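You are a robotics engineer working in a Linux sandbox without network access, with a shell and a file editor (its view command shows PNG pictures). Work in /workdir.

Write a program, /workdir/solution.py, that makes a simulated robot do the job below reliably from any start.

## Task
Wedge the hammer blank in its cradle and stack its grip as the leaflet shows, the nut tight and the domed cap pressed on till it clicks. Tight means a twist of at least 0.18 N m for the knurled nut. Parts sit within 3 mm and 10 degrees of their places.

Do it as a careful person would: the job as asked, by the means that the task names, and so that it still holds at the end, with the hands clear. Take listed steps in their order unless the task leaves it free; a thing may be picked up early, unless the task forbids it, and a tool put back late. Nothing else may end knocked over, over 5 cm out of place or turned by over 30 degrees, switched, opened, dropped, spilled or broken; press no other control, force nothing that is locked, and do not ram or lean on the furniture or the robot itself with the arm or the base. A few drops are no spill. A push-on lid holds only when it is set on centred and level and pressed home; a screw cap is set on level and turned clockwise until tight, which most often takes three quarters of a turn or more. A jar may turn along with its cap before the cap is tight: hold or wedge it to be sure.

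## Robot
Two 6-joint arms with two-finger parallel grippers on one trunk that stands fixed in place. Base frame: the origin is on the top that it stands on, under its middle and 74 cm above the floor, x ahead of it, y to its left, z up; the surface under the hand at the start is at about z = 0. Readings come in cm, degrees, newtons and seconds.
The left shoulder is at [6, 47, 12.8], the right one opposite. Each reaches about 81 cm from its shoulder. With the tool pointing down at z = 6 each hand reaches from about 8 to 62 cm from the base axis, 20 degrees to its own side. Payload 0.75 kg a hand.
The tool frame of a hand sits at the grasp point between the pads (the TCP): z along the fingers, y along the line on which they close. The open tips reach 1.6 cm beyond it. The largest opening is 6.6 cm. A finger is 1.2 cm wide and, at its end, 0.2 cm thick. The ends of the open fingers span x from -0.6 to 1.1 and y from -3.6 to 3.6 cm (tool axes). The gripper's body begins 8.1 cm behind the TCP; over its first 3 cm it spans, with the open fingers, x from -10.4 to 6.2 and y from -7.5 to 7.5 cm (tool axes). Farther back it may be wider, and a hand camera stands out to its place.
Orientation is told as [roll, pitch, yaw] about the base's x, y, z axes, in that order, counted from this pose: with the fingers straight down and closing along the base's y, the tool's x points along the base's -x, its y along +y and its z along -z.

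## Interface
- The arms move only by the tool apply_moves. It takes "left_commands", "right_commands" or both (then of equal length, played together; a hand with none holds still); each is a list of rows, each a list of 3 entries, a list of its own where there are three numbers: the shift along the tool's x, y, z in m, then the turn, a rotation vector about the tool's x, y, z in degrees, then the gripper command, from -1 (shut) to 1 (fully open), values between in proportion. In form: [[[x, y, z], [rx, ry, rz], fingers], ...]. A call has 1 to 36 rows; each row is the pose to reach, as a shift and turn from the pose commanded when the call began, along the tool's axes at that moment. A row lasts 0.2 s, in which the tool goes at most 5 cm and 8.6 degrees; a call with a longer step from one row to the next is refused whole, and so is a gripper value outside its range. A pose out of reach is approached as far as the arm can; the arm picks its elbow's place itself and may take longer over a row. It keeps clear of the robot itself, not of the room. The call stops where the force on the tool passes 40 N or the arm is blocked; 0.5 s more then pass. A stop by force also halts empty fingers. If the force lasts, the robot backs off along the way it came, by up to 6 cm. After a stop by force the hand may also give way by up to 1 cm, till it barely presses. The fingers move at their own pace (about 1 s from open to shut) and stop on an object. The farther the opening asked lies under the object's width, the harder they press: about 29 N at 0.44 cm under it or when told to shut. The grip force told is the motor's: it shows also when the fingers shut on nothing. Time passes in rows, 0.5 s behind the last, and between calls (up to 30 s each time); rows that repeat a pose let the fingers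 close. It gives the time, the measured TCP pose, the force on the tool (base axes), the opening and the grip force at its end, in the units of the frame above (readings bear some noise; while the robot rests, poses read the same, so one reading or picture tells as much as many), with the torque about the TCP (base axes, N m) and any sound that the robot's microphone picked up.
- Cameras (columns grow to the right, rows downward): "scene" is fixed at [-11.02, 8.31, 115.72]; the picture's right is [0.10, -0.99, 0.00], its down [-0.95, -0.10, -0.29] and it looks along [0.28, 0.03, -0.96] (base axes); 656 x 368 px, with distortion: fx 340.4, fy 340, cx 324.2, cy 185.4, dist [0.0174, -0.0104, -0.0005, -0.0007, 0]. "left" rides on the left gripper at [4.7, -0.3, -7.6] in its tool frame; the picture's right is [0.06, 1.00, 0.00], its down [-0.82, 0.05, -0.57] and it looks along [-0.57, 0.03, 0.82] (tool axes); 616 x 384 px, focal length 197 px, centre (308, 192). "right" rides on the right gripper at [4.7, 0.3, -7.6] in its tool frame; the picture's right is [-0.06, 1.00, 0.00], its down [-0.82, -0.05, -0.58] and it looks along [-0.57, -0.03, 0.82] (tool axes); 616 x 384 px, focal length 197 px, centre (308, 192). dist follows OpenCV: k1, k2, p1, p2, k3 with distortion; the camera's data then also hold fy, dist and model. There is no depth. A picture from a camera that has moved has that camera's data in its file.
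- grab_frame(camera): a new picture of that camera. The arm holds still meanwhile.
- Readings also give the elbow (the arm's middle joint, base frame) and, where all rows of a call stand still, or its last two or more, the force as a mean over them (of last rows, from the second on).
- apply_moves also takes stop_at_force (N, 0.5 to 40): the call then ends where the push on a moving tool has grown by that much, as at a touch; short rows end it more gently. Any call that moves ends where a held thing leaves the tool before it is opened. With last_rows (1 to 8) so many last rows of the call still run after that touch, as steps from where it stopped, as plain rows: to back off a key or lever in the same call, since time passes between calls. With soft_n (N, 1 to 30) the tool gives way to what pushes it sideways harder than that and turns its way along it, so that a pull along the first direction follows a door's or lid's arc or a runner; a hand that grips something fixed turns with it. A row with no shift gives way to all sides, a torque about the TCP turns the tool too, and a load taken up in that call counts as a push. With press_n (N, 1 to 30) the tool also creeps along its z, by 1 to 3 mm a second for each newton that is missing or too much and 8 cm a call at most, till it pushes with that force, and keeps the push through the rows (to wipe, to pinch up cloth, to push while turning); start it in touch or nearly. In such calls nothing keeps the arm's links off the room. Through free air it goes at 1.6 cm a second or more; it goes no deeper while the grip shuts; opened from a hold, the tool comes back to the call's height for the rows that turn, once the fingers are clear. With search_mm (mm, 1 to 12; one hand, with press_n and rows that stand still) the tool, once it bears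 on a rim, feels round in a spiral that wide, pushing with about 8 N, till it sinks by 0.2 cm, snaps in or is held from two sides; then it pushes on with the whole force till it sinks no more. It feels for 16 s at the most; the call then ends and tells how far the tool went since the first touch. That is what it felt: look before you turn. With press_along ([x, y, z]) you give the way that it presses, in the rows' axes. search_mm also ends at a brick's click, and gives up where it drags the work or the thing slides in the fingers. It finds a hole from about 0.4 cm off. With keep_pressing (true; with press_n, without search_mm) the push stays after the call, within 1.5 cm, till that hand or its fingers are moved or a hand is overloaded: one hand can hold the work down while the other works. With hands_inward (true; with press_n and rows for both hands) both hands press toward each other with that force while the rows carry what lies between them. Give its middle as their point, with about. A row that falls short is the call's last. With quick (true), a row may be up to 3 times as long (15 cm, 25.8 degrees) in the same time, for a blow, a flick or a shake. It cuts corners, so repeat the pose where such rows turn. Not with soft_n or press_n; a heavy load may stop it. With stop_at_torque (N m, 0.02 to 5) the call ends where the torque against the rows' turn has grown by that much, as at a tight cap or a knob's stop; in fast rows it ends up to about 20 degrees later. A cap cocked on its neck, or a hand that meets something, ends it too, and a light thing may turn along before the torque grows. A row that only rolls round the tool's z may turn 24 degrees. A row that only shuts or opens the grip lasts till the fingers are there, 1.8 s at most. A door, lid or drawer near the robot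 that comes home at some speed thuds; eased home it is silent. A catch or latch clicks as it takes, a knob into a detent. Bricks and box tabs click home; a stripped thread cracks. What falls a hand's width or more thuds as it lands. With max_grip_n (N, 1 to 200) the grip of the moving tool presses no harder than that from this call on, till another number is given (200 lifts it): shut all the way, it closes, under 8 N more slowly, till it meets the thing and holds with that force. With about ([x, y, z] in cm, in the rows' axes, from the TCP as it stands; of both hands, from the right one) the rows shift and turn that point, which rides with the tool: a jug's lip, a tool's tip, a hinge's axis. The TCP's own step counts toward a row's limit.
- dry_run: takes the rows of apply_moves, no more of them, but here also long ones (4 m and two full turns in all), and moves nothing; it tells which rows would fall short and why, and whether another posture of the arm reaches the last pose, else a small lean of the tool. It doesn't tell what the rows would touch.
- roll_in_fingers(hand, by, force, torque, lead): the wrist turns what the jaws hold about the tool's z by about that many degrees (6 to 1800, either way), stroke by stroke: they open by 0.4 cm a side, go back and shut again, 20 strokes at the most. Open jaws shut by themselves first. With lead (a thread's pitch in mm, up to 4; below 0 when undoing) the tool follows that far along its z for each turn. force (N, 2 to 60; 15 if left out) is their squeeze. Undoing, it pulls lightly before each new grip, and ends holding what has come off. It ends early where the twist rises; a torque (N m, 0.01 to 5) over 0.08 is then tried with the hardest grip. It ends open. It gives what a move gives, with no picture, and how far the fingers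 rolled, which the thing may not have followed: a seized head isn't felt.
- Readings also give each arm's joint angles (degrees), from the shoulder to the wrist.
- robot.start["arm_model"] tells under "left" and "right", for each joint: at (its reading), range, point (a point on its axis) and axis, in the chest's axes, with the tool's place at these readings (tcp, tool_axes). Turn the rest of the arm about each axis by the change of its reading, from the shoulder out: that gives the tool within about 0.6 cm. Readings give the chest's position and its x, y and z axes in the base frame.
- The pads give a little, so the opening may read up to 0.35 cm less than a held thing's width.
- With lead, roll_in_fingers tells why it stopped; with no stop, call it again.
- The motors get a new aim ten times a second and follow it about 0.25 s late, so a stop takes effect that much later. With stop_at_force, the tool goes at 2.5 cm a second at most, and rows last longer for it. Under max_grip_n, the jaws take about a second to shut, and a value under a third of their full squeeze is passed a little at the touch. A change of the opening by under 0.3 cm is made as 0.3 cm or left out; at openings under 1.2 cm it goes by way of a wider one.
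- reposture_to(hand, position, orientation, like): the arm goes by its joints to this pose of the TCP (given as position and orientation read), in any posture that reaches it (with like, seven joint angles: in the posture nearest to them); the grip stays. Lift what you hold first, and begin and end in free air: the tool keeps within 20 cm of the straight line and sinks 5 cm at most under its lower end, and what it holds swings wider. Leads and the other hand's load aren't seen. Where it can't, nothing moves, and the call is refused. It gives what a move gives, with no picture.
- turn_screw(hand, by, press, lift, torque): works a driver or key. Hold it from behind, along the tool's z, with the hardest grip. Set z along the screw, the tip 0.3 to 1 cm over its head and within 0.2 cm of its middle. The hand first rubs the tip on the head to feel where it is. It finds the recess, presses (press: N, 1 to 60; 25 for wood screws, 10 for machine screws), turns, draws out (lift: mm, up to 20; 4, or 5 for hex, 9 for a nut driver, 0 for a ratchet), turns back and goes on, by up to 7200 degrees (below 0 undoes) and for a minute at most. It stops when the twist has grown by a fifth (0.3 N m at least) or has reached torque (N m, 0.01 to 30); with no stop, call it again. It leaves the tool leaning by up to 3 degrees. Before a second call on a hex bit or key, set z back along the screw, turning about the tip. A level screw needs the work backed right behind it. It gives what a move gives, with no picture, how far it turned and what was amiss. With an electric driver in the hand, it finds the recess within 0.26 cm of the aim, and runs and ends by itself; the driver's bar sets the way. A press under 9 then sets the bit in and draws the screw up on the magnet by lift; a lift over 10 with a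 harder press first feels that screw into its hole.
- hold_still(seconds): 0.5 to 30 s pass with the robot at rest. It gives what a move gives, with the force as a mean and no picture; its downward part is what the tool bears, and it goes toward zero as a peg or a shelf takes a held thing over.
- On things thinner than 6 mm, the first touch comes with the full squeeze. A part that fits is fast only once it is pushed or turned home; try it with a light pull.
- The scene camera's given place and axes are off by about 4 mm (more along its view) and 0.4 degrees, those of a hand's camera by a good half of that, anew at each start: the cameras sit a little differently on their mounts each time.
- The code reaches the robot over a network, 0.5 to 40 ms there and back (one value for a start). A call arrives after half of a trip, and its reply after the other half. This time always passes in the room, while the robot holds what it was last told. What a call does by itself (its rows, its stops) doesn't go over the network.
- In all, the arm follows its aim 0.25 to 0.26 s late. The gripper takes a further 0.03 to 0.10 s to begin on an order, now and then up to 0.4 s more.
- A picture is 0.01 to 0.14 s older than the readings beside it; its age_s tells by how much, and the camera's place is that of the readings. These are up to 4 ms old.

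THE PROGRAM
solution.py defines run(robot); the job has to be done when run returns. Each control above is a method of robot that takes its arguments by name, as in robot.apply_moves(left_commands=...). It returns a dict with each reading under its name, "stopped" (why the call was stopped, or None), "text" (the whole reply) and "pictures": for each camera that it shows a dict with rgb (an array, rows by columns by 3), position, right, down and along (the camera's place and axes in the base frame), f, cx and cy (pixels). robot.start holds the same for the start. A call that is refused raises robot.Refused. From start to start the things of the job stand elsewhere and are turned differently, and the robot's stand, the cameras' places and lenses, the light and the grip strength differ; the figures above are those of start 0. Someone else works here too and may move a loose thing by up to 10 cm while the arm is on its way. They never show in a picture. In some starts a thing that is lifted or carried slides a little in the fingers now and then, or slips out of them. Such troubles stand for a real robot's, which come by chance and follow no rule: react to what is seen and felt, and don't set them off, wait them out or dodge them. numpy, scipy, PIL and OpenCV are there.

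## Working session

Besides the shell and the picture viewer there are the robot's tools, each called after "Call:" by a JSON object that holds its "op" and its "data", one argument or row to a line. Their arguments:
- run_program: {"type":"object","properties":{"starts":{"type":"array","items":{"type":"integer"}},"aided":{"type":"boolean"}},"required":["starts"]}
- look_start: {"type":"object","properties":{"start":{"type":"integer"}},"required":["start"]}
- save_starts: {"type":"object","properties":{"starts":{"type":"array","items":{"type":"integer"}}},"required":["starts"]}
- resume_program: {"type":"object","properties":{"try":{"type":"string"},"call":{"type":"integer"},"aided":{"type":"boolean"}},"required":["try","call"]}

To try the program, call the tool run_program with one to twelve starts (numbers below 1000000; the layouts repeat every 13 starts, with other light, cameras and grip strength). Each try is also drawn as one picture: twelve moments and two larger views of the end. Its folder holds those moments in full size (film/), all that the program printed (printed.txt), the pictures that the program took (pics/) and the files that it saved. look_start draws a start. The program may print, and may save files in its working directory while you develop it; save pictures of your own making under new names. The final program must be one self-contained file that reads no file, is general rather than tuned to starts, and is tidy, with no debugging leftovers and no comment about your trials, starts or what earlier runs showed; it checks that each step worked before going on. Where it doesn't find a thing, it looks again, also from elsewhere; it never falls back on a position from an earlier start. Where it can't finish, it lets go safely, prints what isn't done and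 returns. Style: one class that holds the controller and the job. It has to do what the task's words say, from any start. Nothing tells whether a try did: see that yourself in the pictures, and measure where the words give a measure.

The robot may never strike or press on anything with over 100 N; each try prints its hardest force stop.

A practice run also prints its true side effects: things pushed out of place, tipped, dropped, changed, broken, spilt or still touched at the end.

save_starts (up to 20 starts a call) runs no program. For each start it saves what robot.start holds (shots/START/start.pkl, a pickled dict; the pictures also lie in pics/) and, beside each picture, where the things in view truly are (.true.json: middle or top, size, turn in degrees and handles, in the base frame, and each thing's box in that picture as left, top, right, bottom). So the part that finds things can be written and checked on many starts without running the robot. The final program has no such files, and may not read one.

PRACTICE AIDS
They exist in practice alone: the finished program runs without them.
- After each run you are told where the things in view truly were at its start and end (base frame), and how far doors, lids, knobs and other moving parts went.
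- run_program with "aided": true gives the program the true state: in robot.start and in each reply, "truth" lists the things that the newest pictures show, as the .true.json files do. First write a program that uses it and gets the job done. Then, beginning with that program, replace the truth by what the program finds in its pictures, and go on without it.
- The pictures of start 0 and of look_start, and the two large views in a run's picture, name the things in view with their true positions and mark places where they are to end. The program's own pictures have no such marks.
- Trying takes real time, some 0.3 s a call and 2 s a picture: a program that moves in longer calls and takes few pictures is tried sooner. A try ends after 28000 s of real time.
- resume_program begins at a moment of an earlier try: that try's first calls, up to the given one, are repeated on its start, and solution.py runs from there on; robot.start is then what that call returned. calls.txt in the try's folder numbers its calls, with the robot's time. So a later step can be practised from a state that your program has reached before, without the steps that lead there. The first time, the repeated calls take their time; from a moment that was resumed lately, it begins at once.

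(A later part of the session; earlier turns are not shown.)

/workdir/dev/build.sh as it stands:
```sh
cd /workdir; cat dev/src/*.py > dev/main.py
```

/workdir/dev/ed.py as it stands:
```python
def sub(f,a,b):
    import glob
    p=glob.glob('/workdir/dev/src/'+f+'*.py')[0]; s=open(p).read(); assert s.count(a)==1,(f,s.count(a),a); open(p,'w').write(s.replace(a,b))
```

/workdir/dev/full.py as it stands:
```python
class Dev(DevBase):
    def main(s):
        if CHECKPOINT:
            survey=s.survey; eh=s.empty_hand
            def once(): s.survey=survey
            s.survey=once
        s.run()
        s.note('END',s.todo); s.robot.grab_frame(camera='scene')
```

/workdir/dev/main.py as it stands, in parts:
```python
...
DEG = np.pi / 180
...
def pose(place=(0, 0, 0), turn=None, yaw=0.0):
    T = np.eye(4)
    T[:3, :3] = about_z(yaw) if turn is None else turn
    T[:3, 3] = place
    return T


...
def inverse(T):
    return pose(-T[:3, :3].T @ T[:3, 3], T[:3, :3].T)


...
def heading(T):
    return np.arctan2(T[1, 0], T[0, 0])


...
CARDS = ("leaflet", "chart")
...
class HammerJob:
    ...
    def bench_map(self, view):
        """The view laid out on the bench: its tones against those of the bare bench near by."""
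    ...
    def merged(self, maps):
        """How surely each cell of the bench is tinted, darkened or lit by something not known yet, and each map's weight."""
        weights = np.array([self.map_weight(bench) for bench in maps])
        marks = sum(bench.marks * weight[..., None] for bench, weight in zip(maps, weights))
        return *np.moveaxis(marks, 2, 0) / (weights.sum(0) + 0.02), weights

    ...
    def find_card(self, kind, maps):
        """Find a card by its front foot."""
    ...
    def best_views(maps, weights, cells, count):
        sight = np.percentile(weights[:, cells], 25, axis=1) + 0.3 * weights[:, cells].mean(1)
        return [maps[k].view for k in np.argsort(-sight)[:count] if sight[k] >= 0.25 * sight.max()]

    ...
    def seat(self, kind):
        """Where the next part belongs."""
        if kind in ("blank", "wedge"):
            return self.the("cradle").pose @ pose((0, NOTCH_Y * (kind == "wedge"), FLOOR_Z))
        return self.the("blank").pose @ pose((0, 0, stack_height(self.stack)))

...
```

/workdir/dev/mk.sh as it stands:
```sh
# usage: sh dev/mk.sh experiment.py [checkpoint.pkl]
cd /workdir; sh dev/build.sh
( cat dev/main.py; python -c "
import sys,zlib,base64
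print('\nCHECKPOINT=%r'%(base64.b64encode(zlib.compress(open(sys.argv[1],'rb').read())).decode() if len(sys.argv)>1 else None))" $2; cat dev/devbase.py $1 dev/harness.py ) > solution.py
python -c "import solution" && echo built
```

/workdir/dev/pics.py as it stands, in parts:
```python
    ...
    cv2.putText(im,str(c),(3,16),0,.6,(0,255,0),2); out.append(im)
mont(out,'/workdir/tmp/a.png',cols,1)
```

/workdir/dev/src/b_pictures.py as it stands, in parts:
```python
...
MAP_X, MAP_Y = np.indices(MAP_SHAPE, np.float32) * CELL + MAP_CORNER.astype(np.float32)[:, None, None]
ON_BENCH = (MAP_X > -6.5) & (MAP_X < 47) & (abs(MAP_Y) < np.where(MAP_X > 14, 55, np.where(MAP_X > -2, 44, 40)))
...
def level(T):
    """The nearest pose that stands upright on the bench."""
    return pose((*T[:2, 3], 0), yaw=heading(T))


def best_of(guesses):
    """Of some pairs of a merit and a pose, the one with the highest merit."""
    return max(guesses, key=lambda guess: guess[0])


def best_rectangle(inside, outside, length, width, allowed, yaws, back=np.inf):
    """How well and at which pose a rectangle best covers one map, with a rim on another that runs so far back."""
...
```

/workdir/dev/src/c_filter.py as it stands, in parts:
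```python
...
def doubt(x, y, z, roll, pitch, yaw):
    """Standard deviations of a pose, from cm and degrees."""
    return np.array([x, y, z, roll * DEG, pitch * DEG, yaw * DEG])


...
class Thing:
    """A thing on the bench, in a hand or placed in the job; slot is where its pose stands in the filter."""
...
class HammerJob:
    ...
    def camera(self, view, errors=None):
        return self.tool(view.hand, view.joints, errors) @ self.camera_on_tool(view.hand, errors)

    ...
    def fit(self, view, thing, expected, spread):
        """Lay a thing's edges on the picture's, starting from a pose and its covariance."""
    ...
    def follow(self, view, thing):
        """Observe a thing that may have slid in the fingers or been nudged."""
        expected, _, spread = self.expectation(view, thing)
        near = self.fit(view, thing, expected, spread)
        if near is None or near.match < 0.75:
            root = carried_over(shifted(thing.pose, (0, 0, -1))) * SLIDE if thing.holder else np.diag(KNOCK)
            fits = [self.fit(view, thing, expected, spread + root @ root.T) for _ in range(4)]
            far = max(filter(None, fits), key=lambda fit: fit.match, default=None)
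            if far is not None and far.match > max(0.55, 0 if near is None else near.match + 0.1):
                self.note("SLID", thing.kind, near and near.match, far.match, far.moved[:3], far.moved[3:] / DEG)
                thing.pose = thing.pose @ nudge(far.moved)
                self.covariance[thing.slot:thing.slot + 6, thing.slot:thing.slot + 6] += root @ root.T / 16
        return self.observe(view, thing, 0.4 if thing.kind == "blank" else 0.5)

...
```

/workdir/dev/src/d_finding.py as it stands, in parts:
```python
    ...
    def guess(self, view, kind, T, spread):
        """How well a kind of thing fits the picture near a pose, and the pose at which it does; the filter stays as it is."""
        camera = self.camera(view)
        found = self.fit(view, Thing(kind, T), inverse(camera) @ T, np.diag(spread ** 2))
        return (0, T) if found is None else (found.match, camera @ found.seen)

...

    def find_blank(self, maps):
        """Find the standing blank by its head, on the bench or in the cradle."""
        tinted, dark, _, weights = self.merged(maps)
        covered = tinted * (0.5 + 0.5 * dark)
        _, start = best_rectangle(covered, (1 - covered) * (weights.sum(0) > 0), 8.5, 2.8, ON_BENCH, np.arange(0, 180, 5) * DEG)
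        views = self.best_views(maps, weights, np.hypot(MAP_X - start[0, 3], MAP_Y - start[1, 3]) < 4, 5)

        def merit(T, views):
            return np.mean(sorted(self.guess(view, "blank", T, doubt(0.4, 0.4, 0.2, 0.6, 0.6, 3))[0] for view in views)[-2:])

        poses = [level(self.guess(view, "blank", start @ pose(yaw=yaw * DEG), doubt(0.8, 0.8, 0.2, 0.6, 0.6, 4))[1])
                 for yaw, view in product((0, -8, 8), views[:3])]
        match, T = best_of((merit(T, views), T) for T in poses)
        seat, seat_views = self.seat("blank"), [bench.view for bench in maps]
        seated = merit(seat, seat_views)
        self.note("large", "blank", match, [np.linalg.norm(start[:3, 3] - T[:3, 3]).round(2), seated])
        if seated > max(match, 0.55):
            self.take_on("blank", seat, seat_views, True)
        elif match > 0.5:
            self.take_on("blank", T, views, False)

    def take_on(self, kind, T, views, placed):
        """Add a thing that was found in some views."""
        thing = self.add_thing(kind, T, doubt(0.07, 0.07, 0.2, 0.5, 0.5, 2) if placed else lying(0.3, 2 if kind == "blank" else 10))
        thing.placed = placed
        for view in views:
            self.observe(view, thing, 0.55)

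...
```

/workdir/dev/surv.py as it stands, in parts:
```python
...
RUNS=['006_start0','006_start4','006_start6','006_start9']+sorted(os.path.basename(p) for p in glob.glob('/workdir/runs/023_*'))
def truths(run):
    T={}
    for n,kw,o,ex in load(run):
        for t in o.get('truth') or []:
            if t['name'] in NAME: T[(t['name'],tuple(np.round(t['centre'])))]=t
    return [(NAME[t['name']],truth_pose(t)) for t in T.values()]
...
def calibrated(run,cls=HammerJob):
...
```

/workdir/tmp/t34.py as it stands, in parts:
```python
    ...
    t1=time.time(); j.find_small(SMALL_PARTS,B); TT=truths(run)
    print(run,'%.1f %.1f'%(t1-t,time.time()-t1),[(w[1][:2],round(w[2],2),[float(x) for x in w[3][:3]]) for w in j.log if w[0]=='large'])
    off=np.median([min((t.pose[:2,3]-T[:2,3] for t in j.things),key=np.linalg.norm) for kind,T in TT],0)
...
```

```bash
cd /workdir && cat dev/surv.py; cat > tmp/t52.py <<'E'
import sys;sys.path.insert(0,'dev')
from surv import *
class J(HammerJob):
    def note(s,*w): s.log.append(w)
run=RUNS[int(sys.argv[1])]; J.log=[]; j,V=calibrated(run,J); B=[j.bench_map(v) for v in V]
for kind in CARDS: j.find_card(kind,B)
tinted,dark,_,weights=j.merged(B)
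covered=tinted*(.5+.5*dark)
m,start=best_rectangle(covered,(1-covered)*(weights.sum(0)>0),8.5,2.8,ON_BENCH,np.arange(0,180,5)*DEG)
T=[T for k,T in truths(run) if k=='blank'][0]
print(m,start[:2,3],heading(start)/DEG,T[:2,3],heading(T)/DEG)
views=j.best_views(B,weights,np.hypot(MAP_X-start[0,3],MAP_Y-start[1,3])<4,5)
print([V.index(v) if 0 else [k for k,u in enumerate(V) if u is v] for v in views])
for k,v in enumerate(V):
    f=j.fit(v,Thing('blank',T),inverse(j.camera(v))@T,np.diag(doubt(.5,.5,.2,.6,.6,3)**2)); g=j.fit(v,Thing('blank',T),inverse(j.camera(v))@j.seat('blank'),np.diag(doubt(.4,.4,.2,.6,.6,3)**2))
    print(k,f and (round(f.match,2),f.count,f.moved[:3]),g and (round(g.match,2),g.count))
im=np.dstack([covered,tinted,dark])[::-1,::-1]; cv2.imwrite('tmp/a.png',cv2.resize(im*255,None,fx=1.5,fy=1.5))
E
python tmp/t52.py 12
```

```text
import sys;sys.path.insert(0,'/workdir/dev')
from viz import *
import glob,os,time
RUNS=['006_start0','006_start4','006_start6','006_start9']+sorted(os.path.basename(p) for p in glob.glob('/workdir/runs/023_*'))
def truths(run):
    T={}
    for n,kw,o,ex in load(run):
        for t in o.get('truth') or []:
            if t['name'] in NAME: T[(t['name'],tuple(np.round(t['centre'])))]=t
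    return [(NAME[t['name']],truth_pose(t)) for t in T.values()]
def truth_pose(t):
    k=NAME[t['name']]; c=np.array(t['centre'],float); y=t['yaw']*DEG
    if k in CARDS: return pose((c[0],c[1],0),yaw=y+np.pi/2)@pose((-9.65,0,0))
    return pose((c[0],c[1],0),yaw=y)
def calibrated(run,cls=HammerJob):
    R=Replay(run); j=cls(R); V=[]; done=set(); S=[d for d in R.shots if d['cam']!='scene']
    home=[d for d in S if abs(d['rd'][d['cam']+'_position'][1])>33 and d['rd'][d['cam']+'_position'][0]>24]
    S=[d for d in S if not any(d is e for e in home)]
    for d in S:
        v=R.view(j,d); V.append(v)
        if v.hand not in done:
            if j.find_cradle(v): done.add(v.hand)
        else: j.observe(v,j.the('cradle'))
    for d in home: V.append(R.view(j,d)); j.observe(V[-1],j.the('cradle'))
    return j,V
0.7309316396713257 [  8.47 -31.43] 105.0 [33.3 21.7] -76.0
[[3], [4], [5], [8]]
0 (np.float64(0.78), 133, array([-0.12, -0.31, -0.08])) (np.float64(0.25), 148)
1 (np.float64(0.81), 159, array([-0.03, -0.4 , -0.13])) (np.float64(0.31), 197)
2 (np.float64(0.75), 135, array([-0.13, -0.31, -0.08])) (np.float64(0.35), 151)
3 (np.float64(0.86), 49, array([ 0.01, -0.33, -0.03])) (np.float64(0.34), 149)
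4 (np.float64(0.82), 98, array([-0.15, -0.35, -0.04])) (np.float64(0.29), 148)
5 (np.float64(0.8), 272, array([-0.02, -0.44, -0.08])) (np.float64(0.27), 143)
6 (np.float64(0.68), 157, array([-0.09, -0.39, -0.05])) (np.float64(0.31), 220)
7 None (np.float64(0.38), 65)
8 (np.float64(0.76), 241, array([-0.06, -0.41, -0.11])) (np.float64(0.31), 144)
9 None (np.float64(0.24), 148)
10 None (np.float64(0.36), 152)
11 (np.float64(0.68), 50, array([ 0.02, -0.37, -0.02])) (np.float64(0.36), 144)[ WARN:0@3.009] global loadsave.cpp:1063 imwrite_ Unsupported depth image for selected encoder is fallbacked to CV_8U.
```

View /workdir/tmp/a.png

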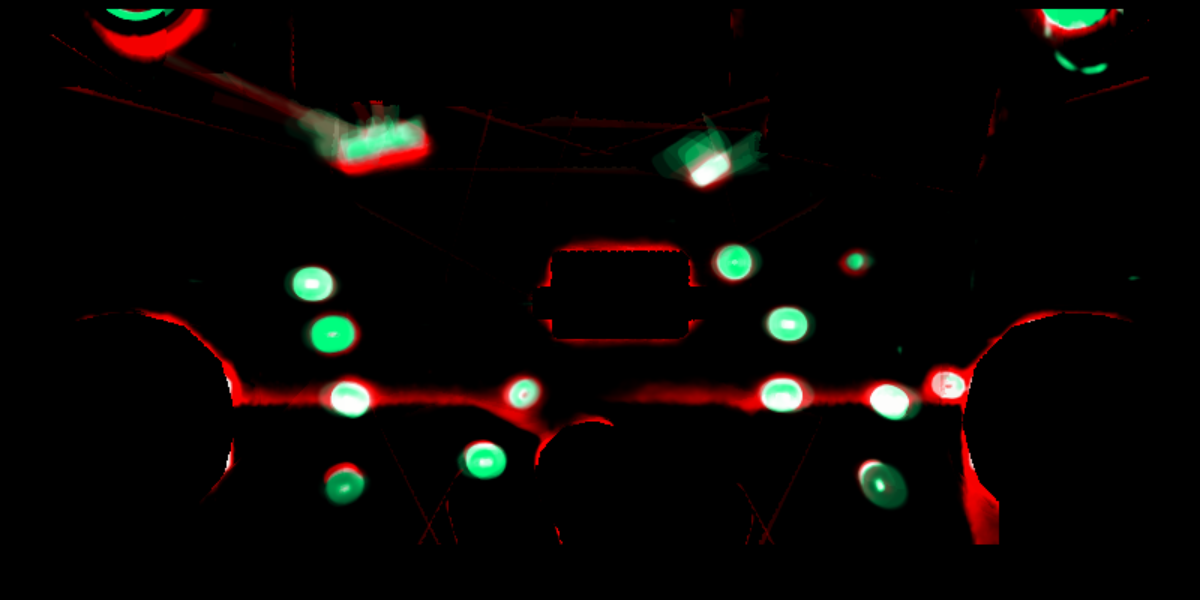

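```bash
cd /workdir && python - <<'E'
import sys; sys.path.insert(0,'/workdir/dev')
from ed import sub
s=open('dev/src/d_finding.py').read()
a=s.index('    def find_blank'); b=s.index('    def take_on')
new='''    def find_blank(self, maps):
        """Find the standing blank: in the cradle, or on the bench by its head."""
        def merit(T, views):
            return np.median([self.guess(view, "blank", T, doubt(0.4, 0.4, 0.2, 0.6, 0.6, 3))[0] for view in views])

        views = [bench.view for bench in maps]
        found = [(merit(self.seat("blank"), views), self.seat("blank"), views)]
        tinted, dark, _, weights = self.merged(maps)
        covered, allowed = tinted * (0.5 + 0.5 * dark), ON_BENCH
        while len(found) < 5 and found[-1][0] < 0.6:
            _, start = best_rectangle(covered, (1 - covered) * (weights.sum(0) > 0), 8.5, 2.8, allowed, np.arange(0, 180, 5) * DEG)
            around = np.hypot(MAP_X - start[0, 3], MAP_Y - start[1, 3]) < 4
            views, allowed = self.best_views(maps, weights, around, 5), allowed & ~around
            poses = [level(self.guess(view, "blank", start @ pose(yaw=yaw * DEG), doubt(0.8, 0.8, 0.2, 0.6, 0.6, 4))[1])
                     for yaw, view in product((0, -8, 8), views[:3])]
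            found.append(best_of((merit(T, views), T, views) for T in poses))
        match, T, views = best_of(found)
        self.note("large", "blank", match, [f[0] for f in found])
        if match > 0.5:
            self.take_on("blank", T, views, T[2, 3] > 0)

'''
open('dev/src/d_finding.py','w').write(s[:a]+new+s[b:])
sub('c_','0.4 if thing.kind == "blank" else 0.5','0.4 if thing.kind == "blank" and not thing.placed else 0.5')
sub('b_','"""Of some pairs of a merit and a pose, the one with the highest merit."""','"""Of some guesses that begin with their merit, the one with the highest."""')
E
sh dev/build.sh; sed -i 's/\[float(x) for x in w\[3\]\[:3\]\]/np.array(w[3])/; s/round(w\[2\],2)/float(round(w[2],2))/' tmp/t34.py;  (python tmp/t34.py 0 1 2 3 4 5 6 > tmp/o1.txt 2>&1 & python tmp/t34.py 7 8 9 10 11 12 > tmp/o2.txt 2>&1; wait); grep -h -e start -e BAD -e Error tmp/o1.txt tmp/o2.txt | sed 's/array//g' | cut -c1-160; sh dev/mk.sh dev/full.py
```

```text
006_start0 4.7 14.2 [('le', 0.93, ([], dtype=float64)), ('ch', 0.95, ([], dtype=float64)), ('bl', 0.78, ([0.32, 0.78]))]
006_start4 4.6 13.3 [('le', 0.95, ([], dtype=float64)), ('ch', 0.94, ([], dtype=float64)), ('bl', 0.62, ([0.31, 0.62]))]
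006_start6 4.1 15.3 [('le', 0.96, ([], dtype=float64)), ('ch', 0.94, ([], dtype=float64)), ('bl', 0.79, ([0.31, 0.79]))]
006_start9 4.0 15.8 [('le', 0.91, ([], dtype=float64)), ('ch', 0.85, ([], dtype=float64)), ('bl', 0.62, ([0.33, 0.62]))]
   BAD leaflet [41.95 19.87] [24.87  1.  ]
   BAD chart [ 41.26 -15.01] [45.73  3.  ]
023_start14 3.2 14.6 [('le', 0.94, ([], dtype=float64)), ('ch', 0.94, ([], dtype=float64)), ('bl', 0.81, ([0.31, 0.81]))]
023_start15 2.9 12.3 [('le', 0.94, ([], dtype=float64)), ('ch', 0.93, ([], dtype=float64)), ('bl', 0.76, ([0.33, 0.76]))]
023_start16 2.2 11.7 [('le', 0.95, ([], dtype=float64)), ('ch', 0.94, ([], dtype=float64)), ('bl', 0.7, ([0.32, 0.7 ]))]
023_start18 3.6 13.4 [('le', 0.95, ([], dtype=float64)), ('ch', 0.95, ([], dtype=float64)), ('bl', 0.81, ([0.32, 0.81]))]
023_start20 3.8 13.3 [('le', 0.95, ([], dtype=float64)), ('ch', 0.95, ([], dtype=float64)), ('bl', 0.79, ([0.33, 0.79]))]
023_start21 3.3 13.2 [('le', 0.96, ([], dtype=float64)), ('ch', 0.95, ([], dtype=float64)), ('bl', 0.76, ([0.34, 0.76]))]
023_start23 3.5 15.0 [('le', 0.96, ([], dtype=float64)), ('ch', 0.94, ([], dtype=float64)), ('bl', 0.75, ([0.35, 0.75]))]
023_start24 3.4 14.3 [('le', 0.94, ([], dtype=float64)), ('ch', 0.94, ([], dtype=float64)), ('bl', 0.82, ([0.42, 0.82]))]
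023_start25 4.1 13.2 [('le', 0.95, ([], dtype=float64)), ('ch', 0.93, ([], dtype=float64)), ('bl', 0.77, ([0.31, 0.31, 0.77]))]
built
```

Call:
{"op": "run_program", "data": {
  "starts": [39,41,42,43,44,58,46,47,48,62,50,51],
  "aided": true
}}

```text
start 39: the program ran to its end; ended at 1007 s after 472 calls; force stops 0; side effects: none; picture: runs/028_start39/film.png
truly, at the start (base frame, cm): forged hammer blank middle [32.8, 23.6, 9.4], turned -85.0 degrees; oak wedge middle [27.5, 0.5, 2.3], turned -88.0 degrees; brass guard middle [1.3, -15.9, 0.4], turned -136.0 degrees; horn spacer middle [1.9, 18.5, 0.5], turned -65.0 degrees; fiber spacer middle [21.9, -11.4, 0.4], turned -127.0 degrees; leather washer middle [22.6, 41.6, 0.6], turned -90.0 degrees; leather washer middle [10.6, -0.8, 0.6], turned -78.0 degrees; bone ring middle [-0.7, 26.7, 0.6], turned -66.0 degrees; leather washer middle [16.4, -25.2, 0.6], turned -62.0 degrees; leather washer middle [11.1, 22.4, 0.6], turned -142.0 degrees; fiber spacer middle [19.0, 36.3, 0.4], turned -75.0 degrees; horn spacer middle [0.9, -10.0, 0.5], turned -97.0 degrees; steel pommel middle [25.0, 26.4, 0.5], turned -134.0 degrees; knurled nut middle [22.7, -2.9, 0.6], turned -61.0 degrees; domed cap middle [22.6, -20.9, 0.8], turned -70.0 degrees; mug middle [49.0, -39.5, 4.8], turned -99.0 degrees
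truly, at the end (base frame, cm): forged hammer blank middle [18.0, 7.9, 10.2], turned -90.0 degrees; oak wedge middle [20.1, 7.9, 3.1], turned -91.0 degrees; brass guard middle [18.0, 7.9, 6.7], turned -91.0 degrees; horn spacer middle [18.0, 7.9, 7.6], turned -89.0 degrees; leather washer middle [18.0, 7.9, 13.9], turned 91.0 degrees; leather washer middle [18.0, 7.9, 9.4], turned -89.0 degrees; bone ring middle [18.0, 7.9, 11.7], turned 91.0 degrees; leather washer middle [18.0, 7.9, 12.8], turned 91.0 degrees; leather washer middle [18.0, 7.9, 10.5], turned 91.0 degrees; fiber spacer middle [18.0, 8.0, 14.9], turned 89.0 degrees; steel pommel middle [18.0, 8.0, 16.7], turned -90.0 degrees; knurled nut middle [18.0, 7.9, 17.8], turned -62.0 degrees; domed cap middle [18.0, 7.9, 19.5], turned -6.0 degrees; grip chart middle [40.1, -17.6, 13.3], turned -105.0 degrees; leaflet middle [47.3, 19.3, 13.3], turned -92.0 degrees; mug middle [49.0, -39.5, 4.8], turned -99.0 degrees
Setback: the nut sticks on the stud.
The hammer is done.
calls 472 real 1704 cpu 83

start 41: the program ran to its end; ended at 643 s after 242 calls; force stops 0; side effects: none; picture: runs/028_start41/film.png
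truly, at the start (base frame, cm): forged hammer blank middle [25.9, 16.5, 9.4], turned -80.0 degrees; oak wedge middle [33.9, -8.0, 2.3], turned -89.0 degrees; brass guard middle [8.8, -33.3, 0.4], turned -145.0 degrees; horn spacer middle [0.2, 10.4, 0.5], turned -102.0 degrees; fiber spacer middle [20.0, -19.2, 0.4], turned -107.0 degrees; leather washer middle [26.2, 30.7, 0.6], turned -67.0 degrees; leather washer middle [2.6, -17.8, 0.6], turned -37.0 degrees; bone ring middle [10.1, 30.4, 0.6], turned -87.0 degrees; leather washer middle [8.8, -20.0, 0.6], turned -69.0 degrees; leather washer middle [17.4, 19.6, 0.6], turned -81.0 degrees; fiber spacer middle [20.1, 28.8, 0.4], turned -70.0 degrees; horn spacer middle [21.3, -25.5, 0.5], turned -44.0 degrees; steel pommel middle [2.0, 28.8, 0.5], turned -100.0 degrees; knurled nut middle [11.6, -9.1, 0.6], turned -59.0 degrees; domed cap middle [14.9, -14.4, 0.8], turned -84.0 degrees; leaflet middle [45.2, 18.5, 13.3], turned -88.0 degrees
truly, at the end (base frame, cm): forged hammer blank middle [18.0, 3.0, 10.2], turned -90.0 degrees; oak wedge middle [33.9, -8.0, 2.3], turned -89.0 degrees; brass guard middle [8.8, -33.3, 0.4], turned -145.0 degrees; horn spacer middle [0.2, 10.4, 0.5], turned -102.0 degrees; fiber spacer middle [20.0, -19.2, 0.4], turned -107.0 degrees; leather washer middle [26.2, 30.7, 0.6], turned -67.0 degrees; leather washer middle [2.6, -17.8, 0.6], turned -37.0 degrees; bone ring middle [10.1, 30.4, 0.6], turned -87.0 degrees; leather washer middle [8.8, -20.0, 0.6], turned -69.0 degrees; leather washer middle [17.4, 19.6, 0.6], turned -81.0 degrees; fiber spacer middle [20.1, 28.8, 0.4], turned -70.0 degrees; horn spacer middle [21.3, -25.5, 0.5], turned -44.0 degrees; steel pommel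 middle [2.0, 28.8, 0.5], turned -100.0 degrees; knurled nut middle [11.6, -9.1, 0.6], turned -59.0 degrees; domed cap middle [14.9, -14.4, 0.8], turned -84.0 degrees; grip chart middle [40.6, -23.3, 13.3], turned -100.0 degrees
Setback: no grasp brings the wedge to its place.
Setback: no grasp brings the wedge to its place.
Setback: no grasp brings the wedge to its place.
Setback: no grasp brings the wedge to its place.
Setback: no grasp brings the wedge to its place.
Setback: no grasp brings the wedge to its place.
Setback: no grasp brings the wedge to its place.
Not done: fitting wedge, guard, horn, fiber, leather, leather, bone, leather, leather, fiber, horn, pommel, nut, cap.
calls 242 real 978 cpu 130

start 42: the program ran to its end; ended at 1102 s after 505 calls; force stops 0; side effects: none; picture: runs/028_start42/film.png
truly, at the start (base frame, cm): forged hammer blank middle [23.1, 23.9, 9.4], turned -91.0 degrees; oak wedge middle [33.9, -8.3, 2.3], turned -127.0 degrees; brass guard middle [-3.1, -29.1, 0.4], turned -116.0 degrees; horn spacer middle [3.3, 11.4, 0.5], turned -57.0 degrees; fiber spacer middle [7.0, -22.2, 0.4], turned -58.0 degrees; leather washer middle [6.6, 21.1, 0.6], turned -86.0 degrees; leather washer middle [9.4, -9.1, 0.6], turned -44.0 degrees; bone ring middle [-1.2, 23.8, 0.6], turned -72.0 degrees; leather washer middle [7.8, -34.2, 0.6], turned -71.0 degrees; leather washer middle [12.3, 17.0, 0.6], turned -95.0 degrees; fiber spacer middle [5.7, 34.4, 0.4], turned -52.0 degrees; horn spacer middle [1.4, -17.0, 0.5], turned -116.0 degrees; steel pommel middle [28.9, 15.6, 0.5], turned -87.0 degrees; knurled nut middle [17.9, -22.4, 0.6], turned -108.0 degrees; domed cap middle [21.5, -28.6, 0.8], turned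 -107.0 degrees; leaflet middle [49.6, 11.1, 13.3], turned -90.0 degrees
truly, at the end (base frame, cm): forged hammer blank middle [18.0, -2.0, 10.2], turned -89.0 degrees; oak wedge middle [20.1, -2.0, 3.1], turned -90.0 degrees; brass guard middle [18.0, -2.0, 6.7], turned 90.0 degrees; horn spacer middle [18.0, -2.0, 7.6], turned -89.0 degrees; fiber spacer middle [18.0, -2.0, 8.5], turned -89.0 degrees; leather washer middle [18.0, -2.0, 12.8], turned -93.0 degrees; leather washer middle [18.0, -2.0, 9.4], turned -89.0 degrees; bone ring middle [18.0, -2.0, 11.7], turned 90.0 degrees; leather washer middle [18.0, -2.0, 13.9], turned 91.0 degrees; leather washer middle [18.0, -2.0, 10.5], turned -89.0 degrees; fiber spacer middle [18.0, -2.0, 14.9], turned 91.0 degrees; steel pommel middle [18.0, -2.0, 16.8], turned -90.0 degrees; knurled nut middle [18.0, -2.0, 17.8], turned -167.0 degrees; domed cap middle [18.0, -2.0, 19.5], turned -87.0 degrees; grip chart middle [41.0, -25.7, 13.3], turned -65.0 degrees; mug middle [49.0, -49.5, 4.8], turned -99.0 degrees
Setback: the fingers did not close on the leather.
Setback: the right arm fell short of its aim.
Setback: the horn is not where it was.
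The hammer is done.
calls 505 real 1869 cpu 103

start 43: the program ran to its end; ended at 1101 s after 514 calls; force stops 0; side effects: none; picture: runs/028_start43/film.png
truly, at the start (base frame, cm): forged hammer blank middle [27.2, 24.1, 9.4], turned -89.0 degrees; oak wedge middle [28.5, -13.6, 2.3], turned -110.0 degrees; brass guard middle [7.3, -32.8, 0.4], turned -115.0 degrees; horn spacer middle [11.7, 9.7, 0.5], turned -113.0 degrees; fiber spacer middle [20.7, -22.4, 0.4], turned -110.0 degrees; leather washer middle [26.8, 40.1, 0.6], turned -124.0 degrees; leather washer middle [5.9, -19.9, 0.6], turned -70.0 degrees; bone ring middle [7.1, 29.0, 0.6], turned -79.0 degrees; leather washer middle [13.8, -33.1, 0.6], turned -60.0 degrees; leather washer middle [5.2, 8.9, 0.6], turned -134.0 degrees; fiber spacer middle [11.8, 29.6, 0.4], turned -92.0 degrees; horn spacer middle [17.8, -15.5, 0.5], turned -94.0 degrees; steel pommel middle [17.6, 28.2, 0.5], turned -94.0 degrees; knurled nut middle [3.1, -14.6, 0.6], turned -92.0 degrees; domed cap middle [19.9, -27.2, 0.8], turned -65.0 degrees; mug middle [49.0, -44.5, 4.8], turned -99.0 degrees
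truly, at the end (base frame, cm): forged hammer blank middle [18.0, 3.0, 10.2], turned -90.0 degrees; oak wedge middle [20.1, 3.0, 3.1], turned 91.0 degrees; brass guard middle [18.0, 2.9, 6.7], turned 89.0 degrees; horn spacer middle [18.0, 3.0, 7.6], turned -90.0 degrees; fiber spacer middle [18.0, 2.9, 8.5], turned -90.0 degrees; leather washer middle [18.0, 3.0, 13.9], turned 89.0 degrees; leather washer middle [18.0, 3.0, 10.5], turned -90.0 degrees; bone ring middle [18.0, 3.0, 11.7], turned 89.0 degrees; leather washer middle [18.0, 3.0, 12.8], turned 89.0 degrees; leather washer middle [18.0, 2.9, 9.4], turned -88.0 degrees; fiber spacer middle [18.0, 3.0, 14.9], turned 89.0 degrees; steel pommel middle [18.0, 3.0, 16.7], turned 89.0 degrees; knurled nut middle [18.0, 3.0, 17.8], turned -22.0 degrees; domed cap middle [18.0, 3.0, 19.5], turned -110.0 degrees; leaflet middle [45.1, 19.3, 13.3], turned -90.0 degrees; mug middle [49.0, -44.5, 4.8], turned -99.0 degrees
Setback: the leather is not where it was.
Setback: the left arm has no clear way.
The hammer is done.
calls 514 real 1788 cpu 84

start 44: the program did not end by itself; ended at 57 s after 27 calls; force stops 0; side effects: none; picture: runs/028_start44/film.png
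truly, at the start (base frame, cm): forged hammer blank middle [31.3, 12.5, 9.4], turned -74.0 degrees; oak wedge middle [14.0, -12.5, 2.3], turned -121.0 degrees; brass guard middle [2.7, -29.9, 0.4], turned -109.0 degrees; horn spacer middle [8.7, 22.1, 0.5], turned -66.0 degrees; fiber spacer middle [10.0, -22.9, 0.4], turned -122.0 degrees; leather washer middle [22.0, 19.9, 0.6], turned -143.0 degrees; leather washer middle [5.3, -10.6, 0.6], turned -63.0 degrees; bone ring middle [1.6, 13.5, 0.6], turned -96.0 degrees; leather washer middle [10.1, -32.8, 0.6], turned -95.0 degrees; leather washer middle [8.6, 4.8, 0.6], turned -87.0 degrees; fiber spacer middle [7.1, 30.1, 0.4], turned -104.0 degrees; horn spacer middle [21.3, -33.1, 0.5], turned -91.0 degrees; steel pommel middle [16.1, 25.7, 0.5], turned -82.0 degrees; knurled nut middle [19.2, -16.3, 0.6], turned -95.0 degrees; domed cap middle [21.7, -28.1, 0.8], turned -113.0 degrees; mug middle [49.0, -49.5, 4.8], turned -99.0 degrees
truly, at the end (base frame, cm): forged hammer blank middle [31.3, 12.5, 9.4], turned -74.0 degrees; oak wedge middle [14.0, -12.5, 2.3], turned -121.0 degrees; brass guard middle [2.7, -29.9, 0.4], turned -109.0 degrees; horn spacer middle [8.7, 22.1, 0.5], turned -66.0 degrees; fiber spacer middle [10.0, -22.9, 0.4], turned -122.0 degrees; leather washer middle [22.0, 19.9, 0.6], turned -143.0 degrees; leather washer middle [5.3, -10.6, 0.6], turned -63.0 degrees; bone ring middle [1.6, 13.5, 0.6], turned -96.0 degrees; leather washer middle [10.1, -32.8, 0.6], turned -95.0 degrees; leather washer middle [8.6, 4.8, 0.6], turned -87.0 degrees; fiber spacer middle [7.1, 30.1, 0.4], turned -104.0 degrees; horn spacer middle [21.3, -33.1, 0.5], turned -91.0 degrees; steel pommel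 middle [16.1, 25.7, 0.5], turned -82.0 degrees; knurled nut middle [19.2, -16.3, 0.6], turned -95.0 degrees; domed cap middle [21.7, -28.1, 0.8], turned -113.0 degrees; grip chart middle [39.4, -27.5, 13.3], turned -108.0 degrees

start 58: the program ran to its end; ended at 1159 s after 539 calls; force stops 0; side effects: none; picture: runs/028_start58/film.png
truly, at the start (base frame, cm): forged hammer blank middle [25.6, 14.0, 9.4], turned -68.0 degrees; oak wedge middle [16.4, -20.3, 2.3], turned -130.0 degrees; brass guard middle [2.7, -33.5, 0.4], turned -121.0 degrees; horn spacer middle [7.7, 4.5, 0.5], turned -52.0 degrees; fiber spacer middle [6.5, -20.8, 0.4], turned -124.0 degrees; leather washer middle [20.3, 33.2, 0.6], turned -92.0 degrees; leather washer middle [14.4, -14.1, 0.6], turned -35.0 degrees; bone ring middle [1.1, 19.2, 0.6], turned -65.0 degrees; leather washer middle [8.8, -30.6, 0.6], turned -81.0 degrees; leather washer middle [16.1, 17.6, 0.6], turned -130.0 degrees; fiber spacer middle [7.6, 33.8, 0.4], turned -94.0 degrees; horn spacer middle [20.5, -26.1, 0.5], turned -79.0 degrees; steel pommel middle [15.9, 26.1, 0.5], turned -115.0 degrees; knurled nut middle [6.5, -8.6, 0.6], turned -86.0 degrees; domed cap middle [29.3, -21.2, 0.8], turned -109.0 degrees; mug middle [49.0, -49.5, 4.8], turned -99.0 degrees
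truly, at the end (base frame, cm): forged hammer blank middle [18.0, -2.0, 10.2], turned -90.0 degrees; oak wedge middle [20.1, -2.0, 3.1], turned -89.0 degrees; brass guard middle [18.0, -2.0, 6.7], turned 89.0 degrees; horn spacer middle [18.0, -2.0, 7.6], turned 90.0 degrees; fiber spacer middle [18.0, -2.0, 8.5], turned 90.0 degrees; leather washer middle [18.0, -2.0, 13.9], turned 90.0 degrees; leather washer middle [18.0, -2.0, 9.4], turned -89.0 degrees; bone ring middle [18.0, -2.0, 11.7], turned -90.0 degrees; leather washer middle [18.0, -2.0, 12.8], turned 90.0 degrees; leather washer middle [18.0, -2.0, 10.5], turned -90.0 degrees; fiber spacer middle [18.0, -2.0, 14.9], turned -90.0 degrees; steel pommel middle [18.0, -2.0, 16.7], turned 89.0 degrees; knurled nut middle [18.0, -2.0, 17.8], turned 38.0 degrees; domed cap middle [18.0, -2.0, 19.5], turned -90.0 degrees; grip chart middle [44.4, -25.3, 13.3], turned -102.0 degrees; mug middle [49.0, -49.5, 4.8], turned -99.0 degrees
Setback: the right arm has no clear way.
Setback: the left arm was stopped in row 4 (left hand): the held thing left the tool; the commanded pose is now the measured one.
The hammer is done.
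calls 539 real 1906 cpu 99

start 46: the program ran to its end; ended at 1065 s after 498 calls; force stops 0; side effects: none; picture: runs/028_start46/film.png
truly, at the start (base frame, cm): forged hammer blank middle [29.4, 23.2, 9.4], turned -107.0 degrees; oak wedge middle [22.3, -25.1, 2.3], turned -69.0 degrees; brass guard middle [1.7, -31.6, 0.4], turned -79.0 degrees; horn spacer middle [4.4, 10.4, 0.5], turned -49.0 degrees; leather washer middle [22.4, 29.2, 0.6], turned -99.0 degrees; leather washer middle [9.8, -21.5, 0.6], turned -90.0 degrees; bone ring middle [8.1, 25.6, 0.6], turned -103.0 degrees; leather washer middle [20.2, -34.4, 0.6], turned -88.0 degrees; leather washer middle [16.6, 16.7, 0.6], turned -89.0 degrees; fiber spacer middle [6.8, 31.2, 0.4], turned -36.0 degrees; horn spacer middle [11.6, -26.3, 0.5], turned -91.0 degrees; steel pommel middle [19.0, 22.9, 0.5], turned -101.0 degrees; knurled nut middle [16.6, -21.6, 0.6], turned -116.0 degrees; domed cap middle [27.1, -27.2, 0.8], turned -91.0 degrees; mug middle [49.0, -49.5, 4.8], turned -99.0 degrees; grip chart middle [47.0, -27.8, 13.3], turned -69.0 degrees
truly, at the end (base frame, cm): forged hammer blank middle [18.1, -2.0, 10.2], turned -90.0 degrees; oak wedge middle [20.1, -1.9, 3.1], turned -90.0 degrees; brass guard middle [18.0, -2.0, 6.7], turned 90.0 degrees; horn spacer middle [18.0, -2.0, 7.6], turned -87.0 degrees; fiber spacer middle [18.0, -2.0, 8.5], turned -91.0 degrees; leather washer middle [18.1, -2.0, 12.8], turned -90.0 degrees; leather washer middle [18.0, -2.0, 10.5], turned -90.0 degrees; bone ring middle [18.0, -2.0, 11.7], turned 90.0 degrees; leather washer middle [18.1, -2.0, 13.9], turned 90.0 degrees; leather washer middle [18.0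, -2.0, 9.4], turned -90.0 degrees; fiber spacer middle [18.1, -2.0, 14.9], turned 89.0 degrees; horn spacer middle [18.0, -2.0, 15.8], turned 89.0 degrees; steel pommel middle [18.1, -2.0, 16.7], turned -91.0 degrees; knurled nut middle [18.1, -2.0, 17.8], turned -62.0 degrees; domed cap middle [18.1, -2.0, 19.5], turned -62.0 degrees; grip chart middle [47.0, -27.8, 13.3], turned -69.0 degrees
Setback: the nut is not where it was.
Setback: the nut sticks on the stud.
The hammer is done.
calls 498 real 1773 cpu 79

start 47: the program ran to its end; ended at 211 s after 95 calls; force stops 0; side effects: none; picture: runs/028_start47/film.png
truly, at the start (base frame, cm): forged hammer blank middle [25.5, 27.1, 9.4], turned -64.0 degrees; oak wedge middle [19.1, -13.4, 2.3], turned -57.0 degrees; brass guard middle [0.4, -34.7, 0.4], turned -140.0 degrees; horn spacer middle [3.1, 9.6, 0.5], turned -92.0 degrees; fiber spacer middle [6.6, -12.3, 0.4], turned -94.0 degrees; leather washer middle [-2.2, 33.1, 0.6], turned -116.0 degrees; leather washer middle [9.7, -18.9, 0.6], turned -78.0 degrees; bone ring middle [-4.5, 23.6, 0.6], turned -79.0 degrees; leather washer middle [17.8, -25.1, 0.6], turned -82.0 degrees; leather washer middle [10.0, 16.0, 0.6], turned -80.0 degrees; fiber spacer middle [14.4, 33.2, 0.4], turned -83.0 degrees; horn spacer middle [-3.3, -11.7, 0.5], turned -71.0 degrees; steel pommel middle [9.5, 28.9, 0.5], turned -93.0 degrees; knurled nut middle [13.2, -13.3, 0.6], turned -77.0 degrees; domed cap middle [23.9, -21.9, 0.8], turned -102.0 degrees; mug middle [44.0, -44.5, 4.8], turned -99.0 degrees
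truly, at the end (base frame, cm): forged hammer blank middle [13.0, 3.1, 10.2], turned -90.0 degrees; oak wedge middle [15.2, 3.1, 3.1], turned 90.0 degrees; brass guard middle [0.4, -34.7, 0.4], turned -140.0 degrees; horn spacer middle [3.1, 9.6, 0.5], turned -92.0 degrees; fiber spacer middle [6.6, -12.3, 0.4], turned -94.0 degrees; leather washer middle [-2.2, 33.1, 0.6], turned -116.0 degrees; leather washer middle [9.7, -18.9, 0.6], turned -78.0 degrees; bone ring middle [-4.5, 23.6, 0.6], turned -79.0 degrees; leather washer middle [17.8, -25.1, 0.6], turned -82.0 degrees; leather washer middle [10.0, 16.0, 0.6], turned -80.0 degrees; fiber spacer middle [14.4, 33.2, 0.4], turned -83.0 degrees; horn spacer middle [-3.3, -11.7, 0.5], turned -71.0 degrees; steel pommel middle [9.5, 28.9, 0.5], turned -93.0 degrees; knurled nut middle [13.2, -13.3, 0.6], turned -77.0 degrees; domed cap middle [23.9, -21.9, 0.8], turned -102.0 degrees; grip chart middle [39.2, -24.1, 13.3], turned -88.0 degrees
Setback: the fingers did not close on the guard.
Setback: the right arm was stopped in row 36 (right hand): the arm was blocked (upper arm on something outside); the commanded pose is now the measured one.
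Setback: the right arm has no clear way.
Setback: the right arm has no clear way.
Setback: the right arm has no clear way.
Setback: the right arm has no clear way.
Setback: the right arm has no clear way.
The right hand stays where it is: the right arm has no clear way.
Not done: fitting guard, horn, fiber, leather, leather, bone, leather, leather, fiber, horn, pommel, nut, cap.
calls 95 real 468 cpu 47

start 48: the program ran to its end; ended at 952 s after 413 calls; force stops 0; side effects: none; picture: runs/028_start48/film.png
truly, at the start (base frame, cm): forged hammer blank middle [32.4, 31.1, 9.4], turned -71.0 degrees; oak wedge middle [32.6, -6.5, 2.3], turned -105.0 degrees; brass guard middle [13.1, -33.0, 0.4], turned -135.0 degrees; horn spacer middle [1.3, 18.5, 0.5], turned -102.0 degrees; fiber spacer middle [28.2, -13.4, 0.4], turned -82.0 degrees; leather washer middle [23.0, 40.6, 0.6], turned -121.0 degrees; leather washer middle [16.9, -4.8, 0.6], turned -72.0 degrees; bone ring middle [5.3, 33.2, 0.6], turned -53.0 degrees; leather washer middle [3.3, -22.3, 0.6], turned -111.0 degrees; leather washer middle [13.5, 21.5, 0.6], turned -129.0 degrees; fiber spacer middle [18.0, 46.9, 0.4], turned -96.0 degrees; horn spacer middle [0.1, -9.1, 0.5], turned -51.0 degrees; steel pommel middle [24.2, 24.8, 0.5], turned -70.0 degrees; knurled nut middle [10.7, -4.7, 0.6], turned -104.0 degrees; domed cap middle [20.9, -13.9, 0.8], turned -111.0 degrees; mug middle [49.0, -39.5, 4.8], turned -99.0 degrees
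truly, at the end (base frame, cm): forged hammer blank middle [18.0, 8.1, 10.2], turned -90.0 degrees; oak wedge middle [20.1, 7.9, 3.1], turned 90.0 degrees; brass guard middle [18.0, 8.1, 6.7], turned 90.0 degrees; leather washer middle [17.9, 8.1, 12.8], turned -90.0 degrees; leather washer middle [17.9, 8.1, 9.4], turned -88.0 degrees; bone ring middle [18.0, 8.1, 11.7], turned 90.0 degrees; leather washer middle [18.0, 8.0, 13.9], turned 90.0 degrees; fiber spacer middle [18.0, 46.9, 0.4], turned -96.0 degrees; horn spacer middle [0.1, -9.1, 0.5], turned -51.0 degrees; steel pommel middle [24.2, 24.8, 0.5], turned -70.0 degrees; knurled nut middle [10.7, -4.7, 0.6], turned -104.0 degrees; domed cap middle [20.9, -13.9, 0.8], turned -111.0 degrees; mug middle [49.0, -39.5, 4.8], turned -99.0 degrees; leaflet middle [51.6, 19.7, 13.3], turned -91.0 degrees; grip chart middle [50.9, -14.5, 13.3], turned -87.0 degrees; masking tape middle [49.0, 55.5, 1.3], turned -81.0 degrees
Setback: the left arm has no clear way.
Setback: the right arm has no clear way.
Setback: the fingers did not close on the fiber.
Setback: the left arm fell short of its aim.
Setback: the fingers did not close on the fiber.
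Setback: the left arm fell short of its aim.
Setback: the fingers did not close on the fiber.
Setback: the left arm fell short of its aim.
Not done: fitting fiber, horn, pommel, nut, cap.
calls 413 real 1421 cpu 148

start 62: the program ran to its end; ended at 1100 s after 513 calls; force stops 0; side effects: none; picture: runs/028_start62/film.png
truly, at the start (base frame, cm): forged hammer blank middle [24.4, 27.1, 9.4], turned -100.0 degrees; oak wedge middle [21.5, -14.3, 2.3], turned -120.0 degrees; brass guard middle [-0.9, -35.3, 0.4], turned -134.0 degrees; horn spacer middle [12.1, 10.1, 0.5], turned -104.0 degrees; fiber spacer middle [25.8, -21.8, 0.4], turned -63.0 degrees; leather washer middle [15.6, 30.6, 0.6], turned -119.0 degrees; leather washer middle [1.7, -15.6, 0.6], turned -71.0 degrees; bone ring middle [-2.4, 13.8, 0.6], turned -104.0 degrees; leather washer middle [21.4, -37.6, 0.6], turned -94.0 degrees; leather washer middle [19.0, 11.1, 0.6], turned -97.0 degrees; fiber spacer middle [8.7, 20.3, 0.4], turned -51.0 degrees; horn spacer middle [8.5, -26.9, 0.5], turned -88.0 degrees; steel pommel middle [17.3, 23.6, 0.5], turned -82.0 degrees; knurled nut middle [19.8, -23.9, 0.6], turned -86.0 degrees; domed cap middle [25.8, -27.0, 0.8], turned -61.0 degrees; mug middle [49.0, -49.5, 4.8], turned -99.0 degrees
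truly, at the end (base frame, cm): forged hammer blank middle [18.0, -2.0, 10.2], turned -90.0 degrees; oak wedge middle [20.1, -2.0, 3.1], turned 90.0 degrees; brass guard middle [18.0, -2.0, 6.7], turned 90.0 degrees; horn spacer middle [18.0, -2.0, 7.6], turned -90.0 degrees; fiber spacer middle [18.0, -2.0, 8.5], turned 92.0 degrees; leather washer middle [18.0, -2.0, 12.8], turned 89.0 degrees; leather washer middle [18.0, -2.0, 10.5], turned -90.0 degrees; bone ring middle [18.0, -2.0, 11.7], turned -90.0 degrees; leather washer middle [18.0, -2.0, 13.9], turned 90.0 degrees; leather washer middle [18.0, -2.0, 9.4], turned -91.0 degrees; fiber spacer middle [18.0, -2.0, 14.9], turned -92.0 degrees; steel pommel middle [18.0, -2.0, 16.7], turned -91.0 degrees; knurled nut middle [18.0, -2.0, 17.8], turned 77.0 degrees; domed cap middle [18.0, -2.0, 19.5], turned -12.0 degrees; grip chart middle [39.6, -21.7, 13.3], turned -93.0 degrees; leaflet middle [39.1, 14.0, 13.3], turned -89.0 degrees
Setback: the guard is not where it was.
Setback: the left arm has no clear way.
The hammer is done.
calls 513 real 1830 cpu 95

start 50: the program ran to its end; ended at 591 s after 242 calls; force stops 0; side effects: none; picture: runs/028_start50/film.png
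truly, at the start (base frame, cm): forged hammer blank middle [33.3, 28.1, 9.4], turned -118.0 degrees; oak wedge middle [28.8, -3.5, 2.3], turned -109.0 degrees; horn spacer middle [6.1, 9.1, 0.5], turned -110.0 degrees; fiber spacer middle [27.0, -13.9, 0.4], turned -91.0 degrees; leather washer middle [25.9, 24.7, 0.6], turned -70.0 degrees; leather washer middle [13.1, -14.9, 0.6], turned -95.0 degrees; bone ring middle [-3.1, 21.5, 0.6], turned -69.0 degrees; leather washer middle [24.1, -22.6, 0.6], turned -69.0 degrees; leather washer middle [22.7, 13.6, 0.6], turned -133.0 degrees; fiber spacer middle [3.2, 34.7, 0.4], turned -91.0 degrees; horn spacer middle [8.0, -23.6, 0.5], turned -69.0 degrees; steel pommel middle [22.0, 32.4, 0.5], turned -92.0 degrees; knurled nut middle [20.1, -12.6, 0.6], turned -92.0 degrees; domed cap middle [25.5, -28.9, 0.8], turned -59.0 degrees; mug middle [49.0, -44.5, 4.8], turned -99.0 degrees; leaflet middle [49.7, 18.9, 13.3], turned -85.0 degrees
truly, at the end (base frame, cm): forged hammer blank middle [18.0, 3.0, 10.2], turned -90.0 degrees; oak wedge middle [20.1, 3.0, 3.1], turned -90.0 degrees; brass guard middle [6.2, 1.6, 0.4], turned 57.0 degrees; horn spacer middle [6.1, 9.1, 0.5], turned -110.0 degrees; fiber spacer middle [27.0, -13.9, 0.4], turned -91.0 degrees; leather washer middle [25.9, 24.7, 0.6], turned -70.0 degrees; leather washer middle [13.1, -14.9, 0.6], turned -95.0 degrees; bone ring middle [-3.1, 21.5, 0.6], turned -69.0 degrees; leather washer middle [24.1, -22.6, 0.6], turned -69.0 degrees; leather washer middle [22.7, 13.6, 0.6], turned -133.0 degrees; fiber spacer middle [3.2, 34.7, 0.4], turned -91.0 degrees; horn spacer middle [8.0, -23.6, 0.5], turned -69.0 degrees; steel pommel middle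 [22.0, 32.4, 0.5], turned -92.0 degrees; knurled nut middle [20.1, -12.6, 0.6], turned -92.0 degrees; domed cap middle [25.5, -28.9, 0.8], turned -59.0 degrees; mug middle [49.0, -44.5, 4.8], turned -99.0 degrees
Setback: the right arm was stopped in row 27 (right hand): the held thing left the tool; the commanded pose is now the measured one.
Setback: no grasp brings the guard to its place.
Setback: no grasp brings the guard to its place.
Setback: no grasp brings the guard to its place.
Setback: no grasp brings the guard to its place.
Setback: no grasp brings the guard to its place.
Setback: no grasp brings the guard to its place.
Not done: fitting guard, horn, fiber, leather, leather, bone, leather, leather, fiber, horn, pommel, nut, cap.
calls 242 real 903 cpu 116

start 51: the program ran to its end; ended at 684 s after 244 calls; force stops 0; side effects: none; picture: runs/028_start51/film.png
truly, at the start (base frame, cm): forged hammer blank middle [33.3, 21.7, 9.4], turned -76.0 degrees; oak wedge middle [31.3, -11.1, 2.3], turned -57.0 degrees; brass guard middle [-0.1, -27.8, 0.4], turned -155.0 degrees; horn spacer middle [9.0, 7.8, 0.5], turned -47.0 degrees; fiber spacer middle [15.8, -18.8, 0.4], turned -95.0 degrees; leather washer middle [8.4, 25.0, 0.6], turned -111.0 degrees; leather washer middle [8.7, -18.2, 0.6], turned -88.0 degrees; bone ring middle [-0.2, 25.5, 0.6], turned -69.0 degrees; leather washer middle [8.0, -28.9, 0.6], turned -120.0 degrees; leather washer middle [2.4, 11.6, 0.6], turned -84.0 degrees; fiber spacer middle [19.9, 28.7, 0.4], turned -92.0 degrees; horn spacer middle [9.7, -34.6, 0.5], turned -103.0 degrees; steel pommel middle [14.9, 26.7, 0.5], turned -80.0 degrees; knurled nut middle [21.9, -13.5, 0.6], turned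 -108.0 degrees; domed cap middle [22.0, -25.5, 0.8], turned -120.0 degrees; mug middle [49.0, -49.5, 4.8], turned -99.0 degrees
truly, at the end (base frame, cm): forged hammer blank middle [18.0, -2.1, 10.2], turned -90.0 degrees; oak wedge middle [20.2, -1.9, 3.1], turned 90.0 degrees; brass guard middle [5.7, -3.3, 0.4], turned -79.0 degrees; horn spacer middle [9.0, 7.8, 0.5], turned -47.0 degrees; fiber spacer middle [15.8, -18.8, 0.4], turned -95.0 degrees; leather washer middle [8.4, 25.0, 0.6], turned -111.0 degrees; leather washer middle [8.7, -18.2, 0.6], turned -88.0 degrees; bone ring middle [-0.2, 25.5, 0.6], turned -69.0 degrees; leather washer middle [8.0, -28.9, 0.6], turned -120.0 degrees; leather washer middle [2.4, 11.6, 0.6], turned -84.0 degrees; fiber spacer middle [19.9, 28.7, 0.4], turned -92.0 degrees; horn spacer middle [9.7, -34.6, 0.5], turned -103.0 degrees; steel pommel middle [14.9, 26.7, 0.5], turned -80.0 degrees; knurled nut middle [21.9, -13.5, 0.6], turned -108.0 degrees; domed cap middle [22.0, -25.5, 0.8], turned -120.0 degrees; grip chart middle [41.4, -28.9, 13.3], turned -102.0 degrees
Setback: the right arm was stopped in row 28 (right hand): the held thing left the tool; the commanded pose is now the measured one.
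Setback: the right arm has no clear way.
Setback: the left arm has no clear way.
Setback: the left arm has no clear way.
Setback: the right arm has no clear way.
Setback: the left arm has no clear way.
Setback: the right arm has no clear way.
Not done: fitting guard, horn, fiber, leather, leather, bone, leather, leather, fiber, horn, pommel, nut, cap.
calls 244 real 1076 cpu 161
```

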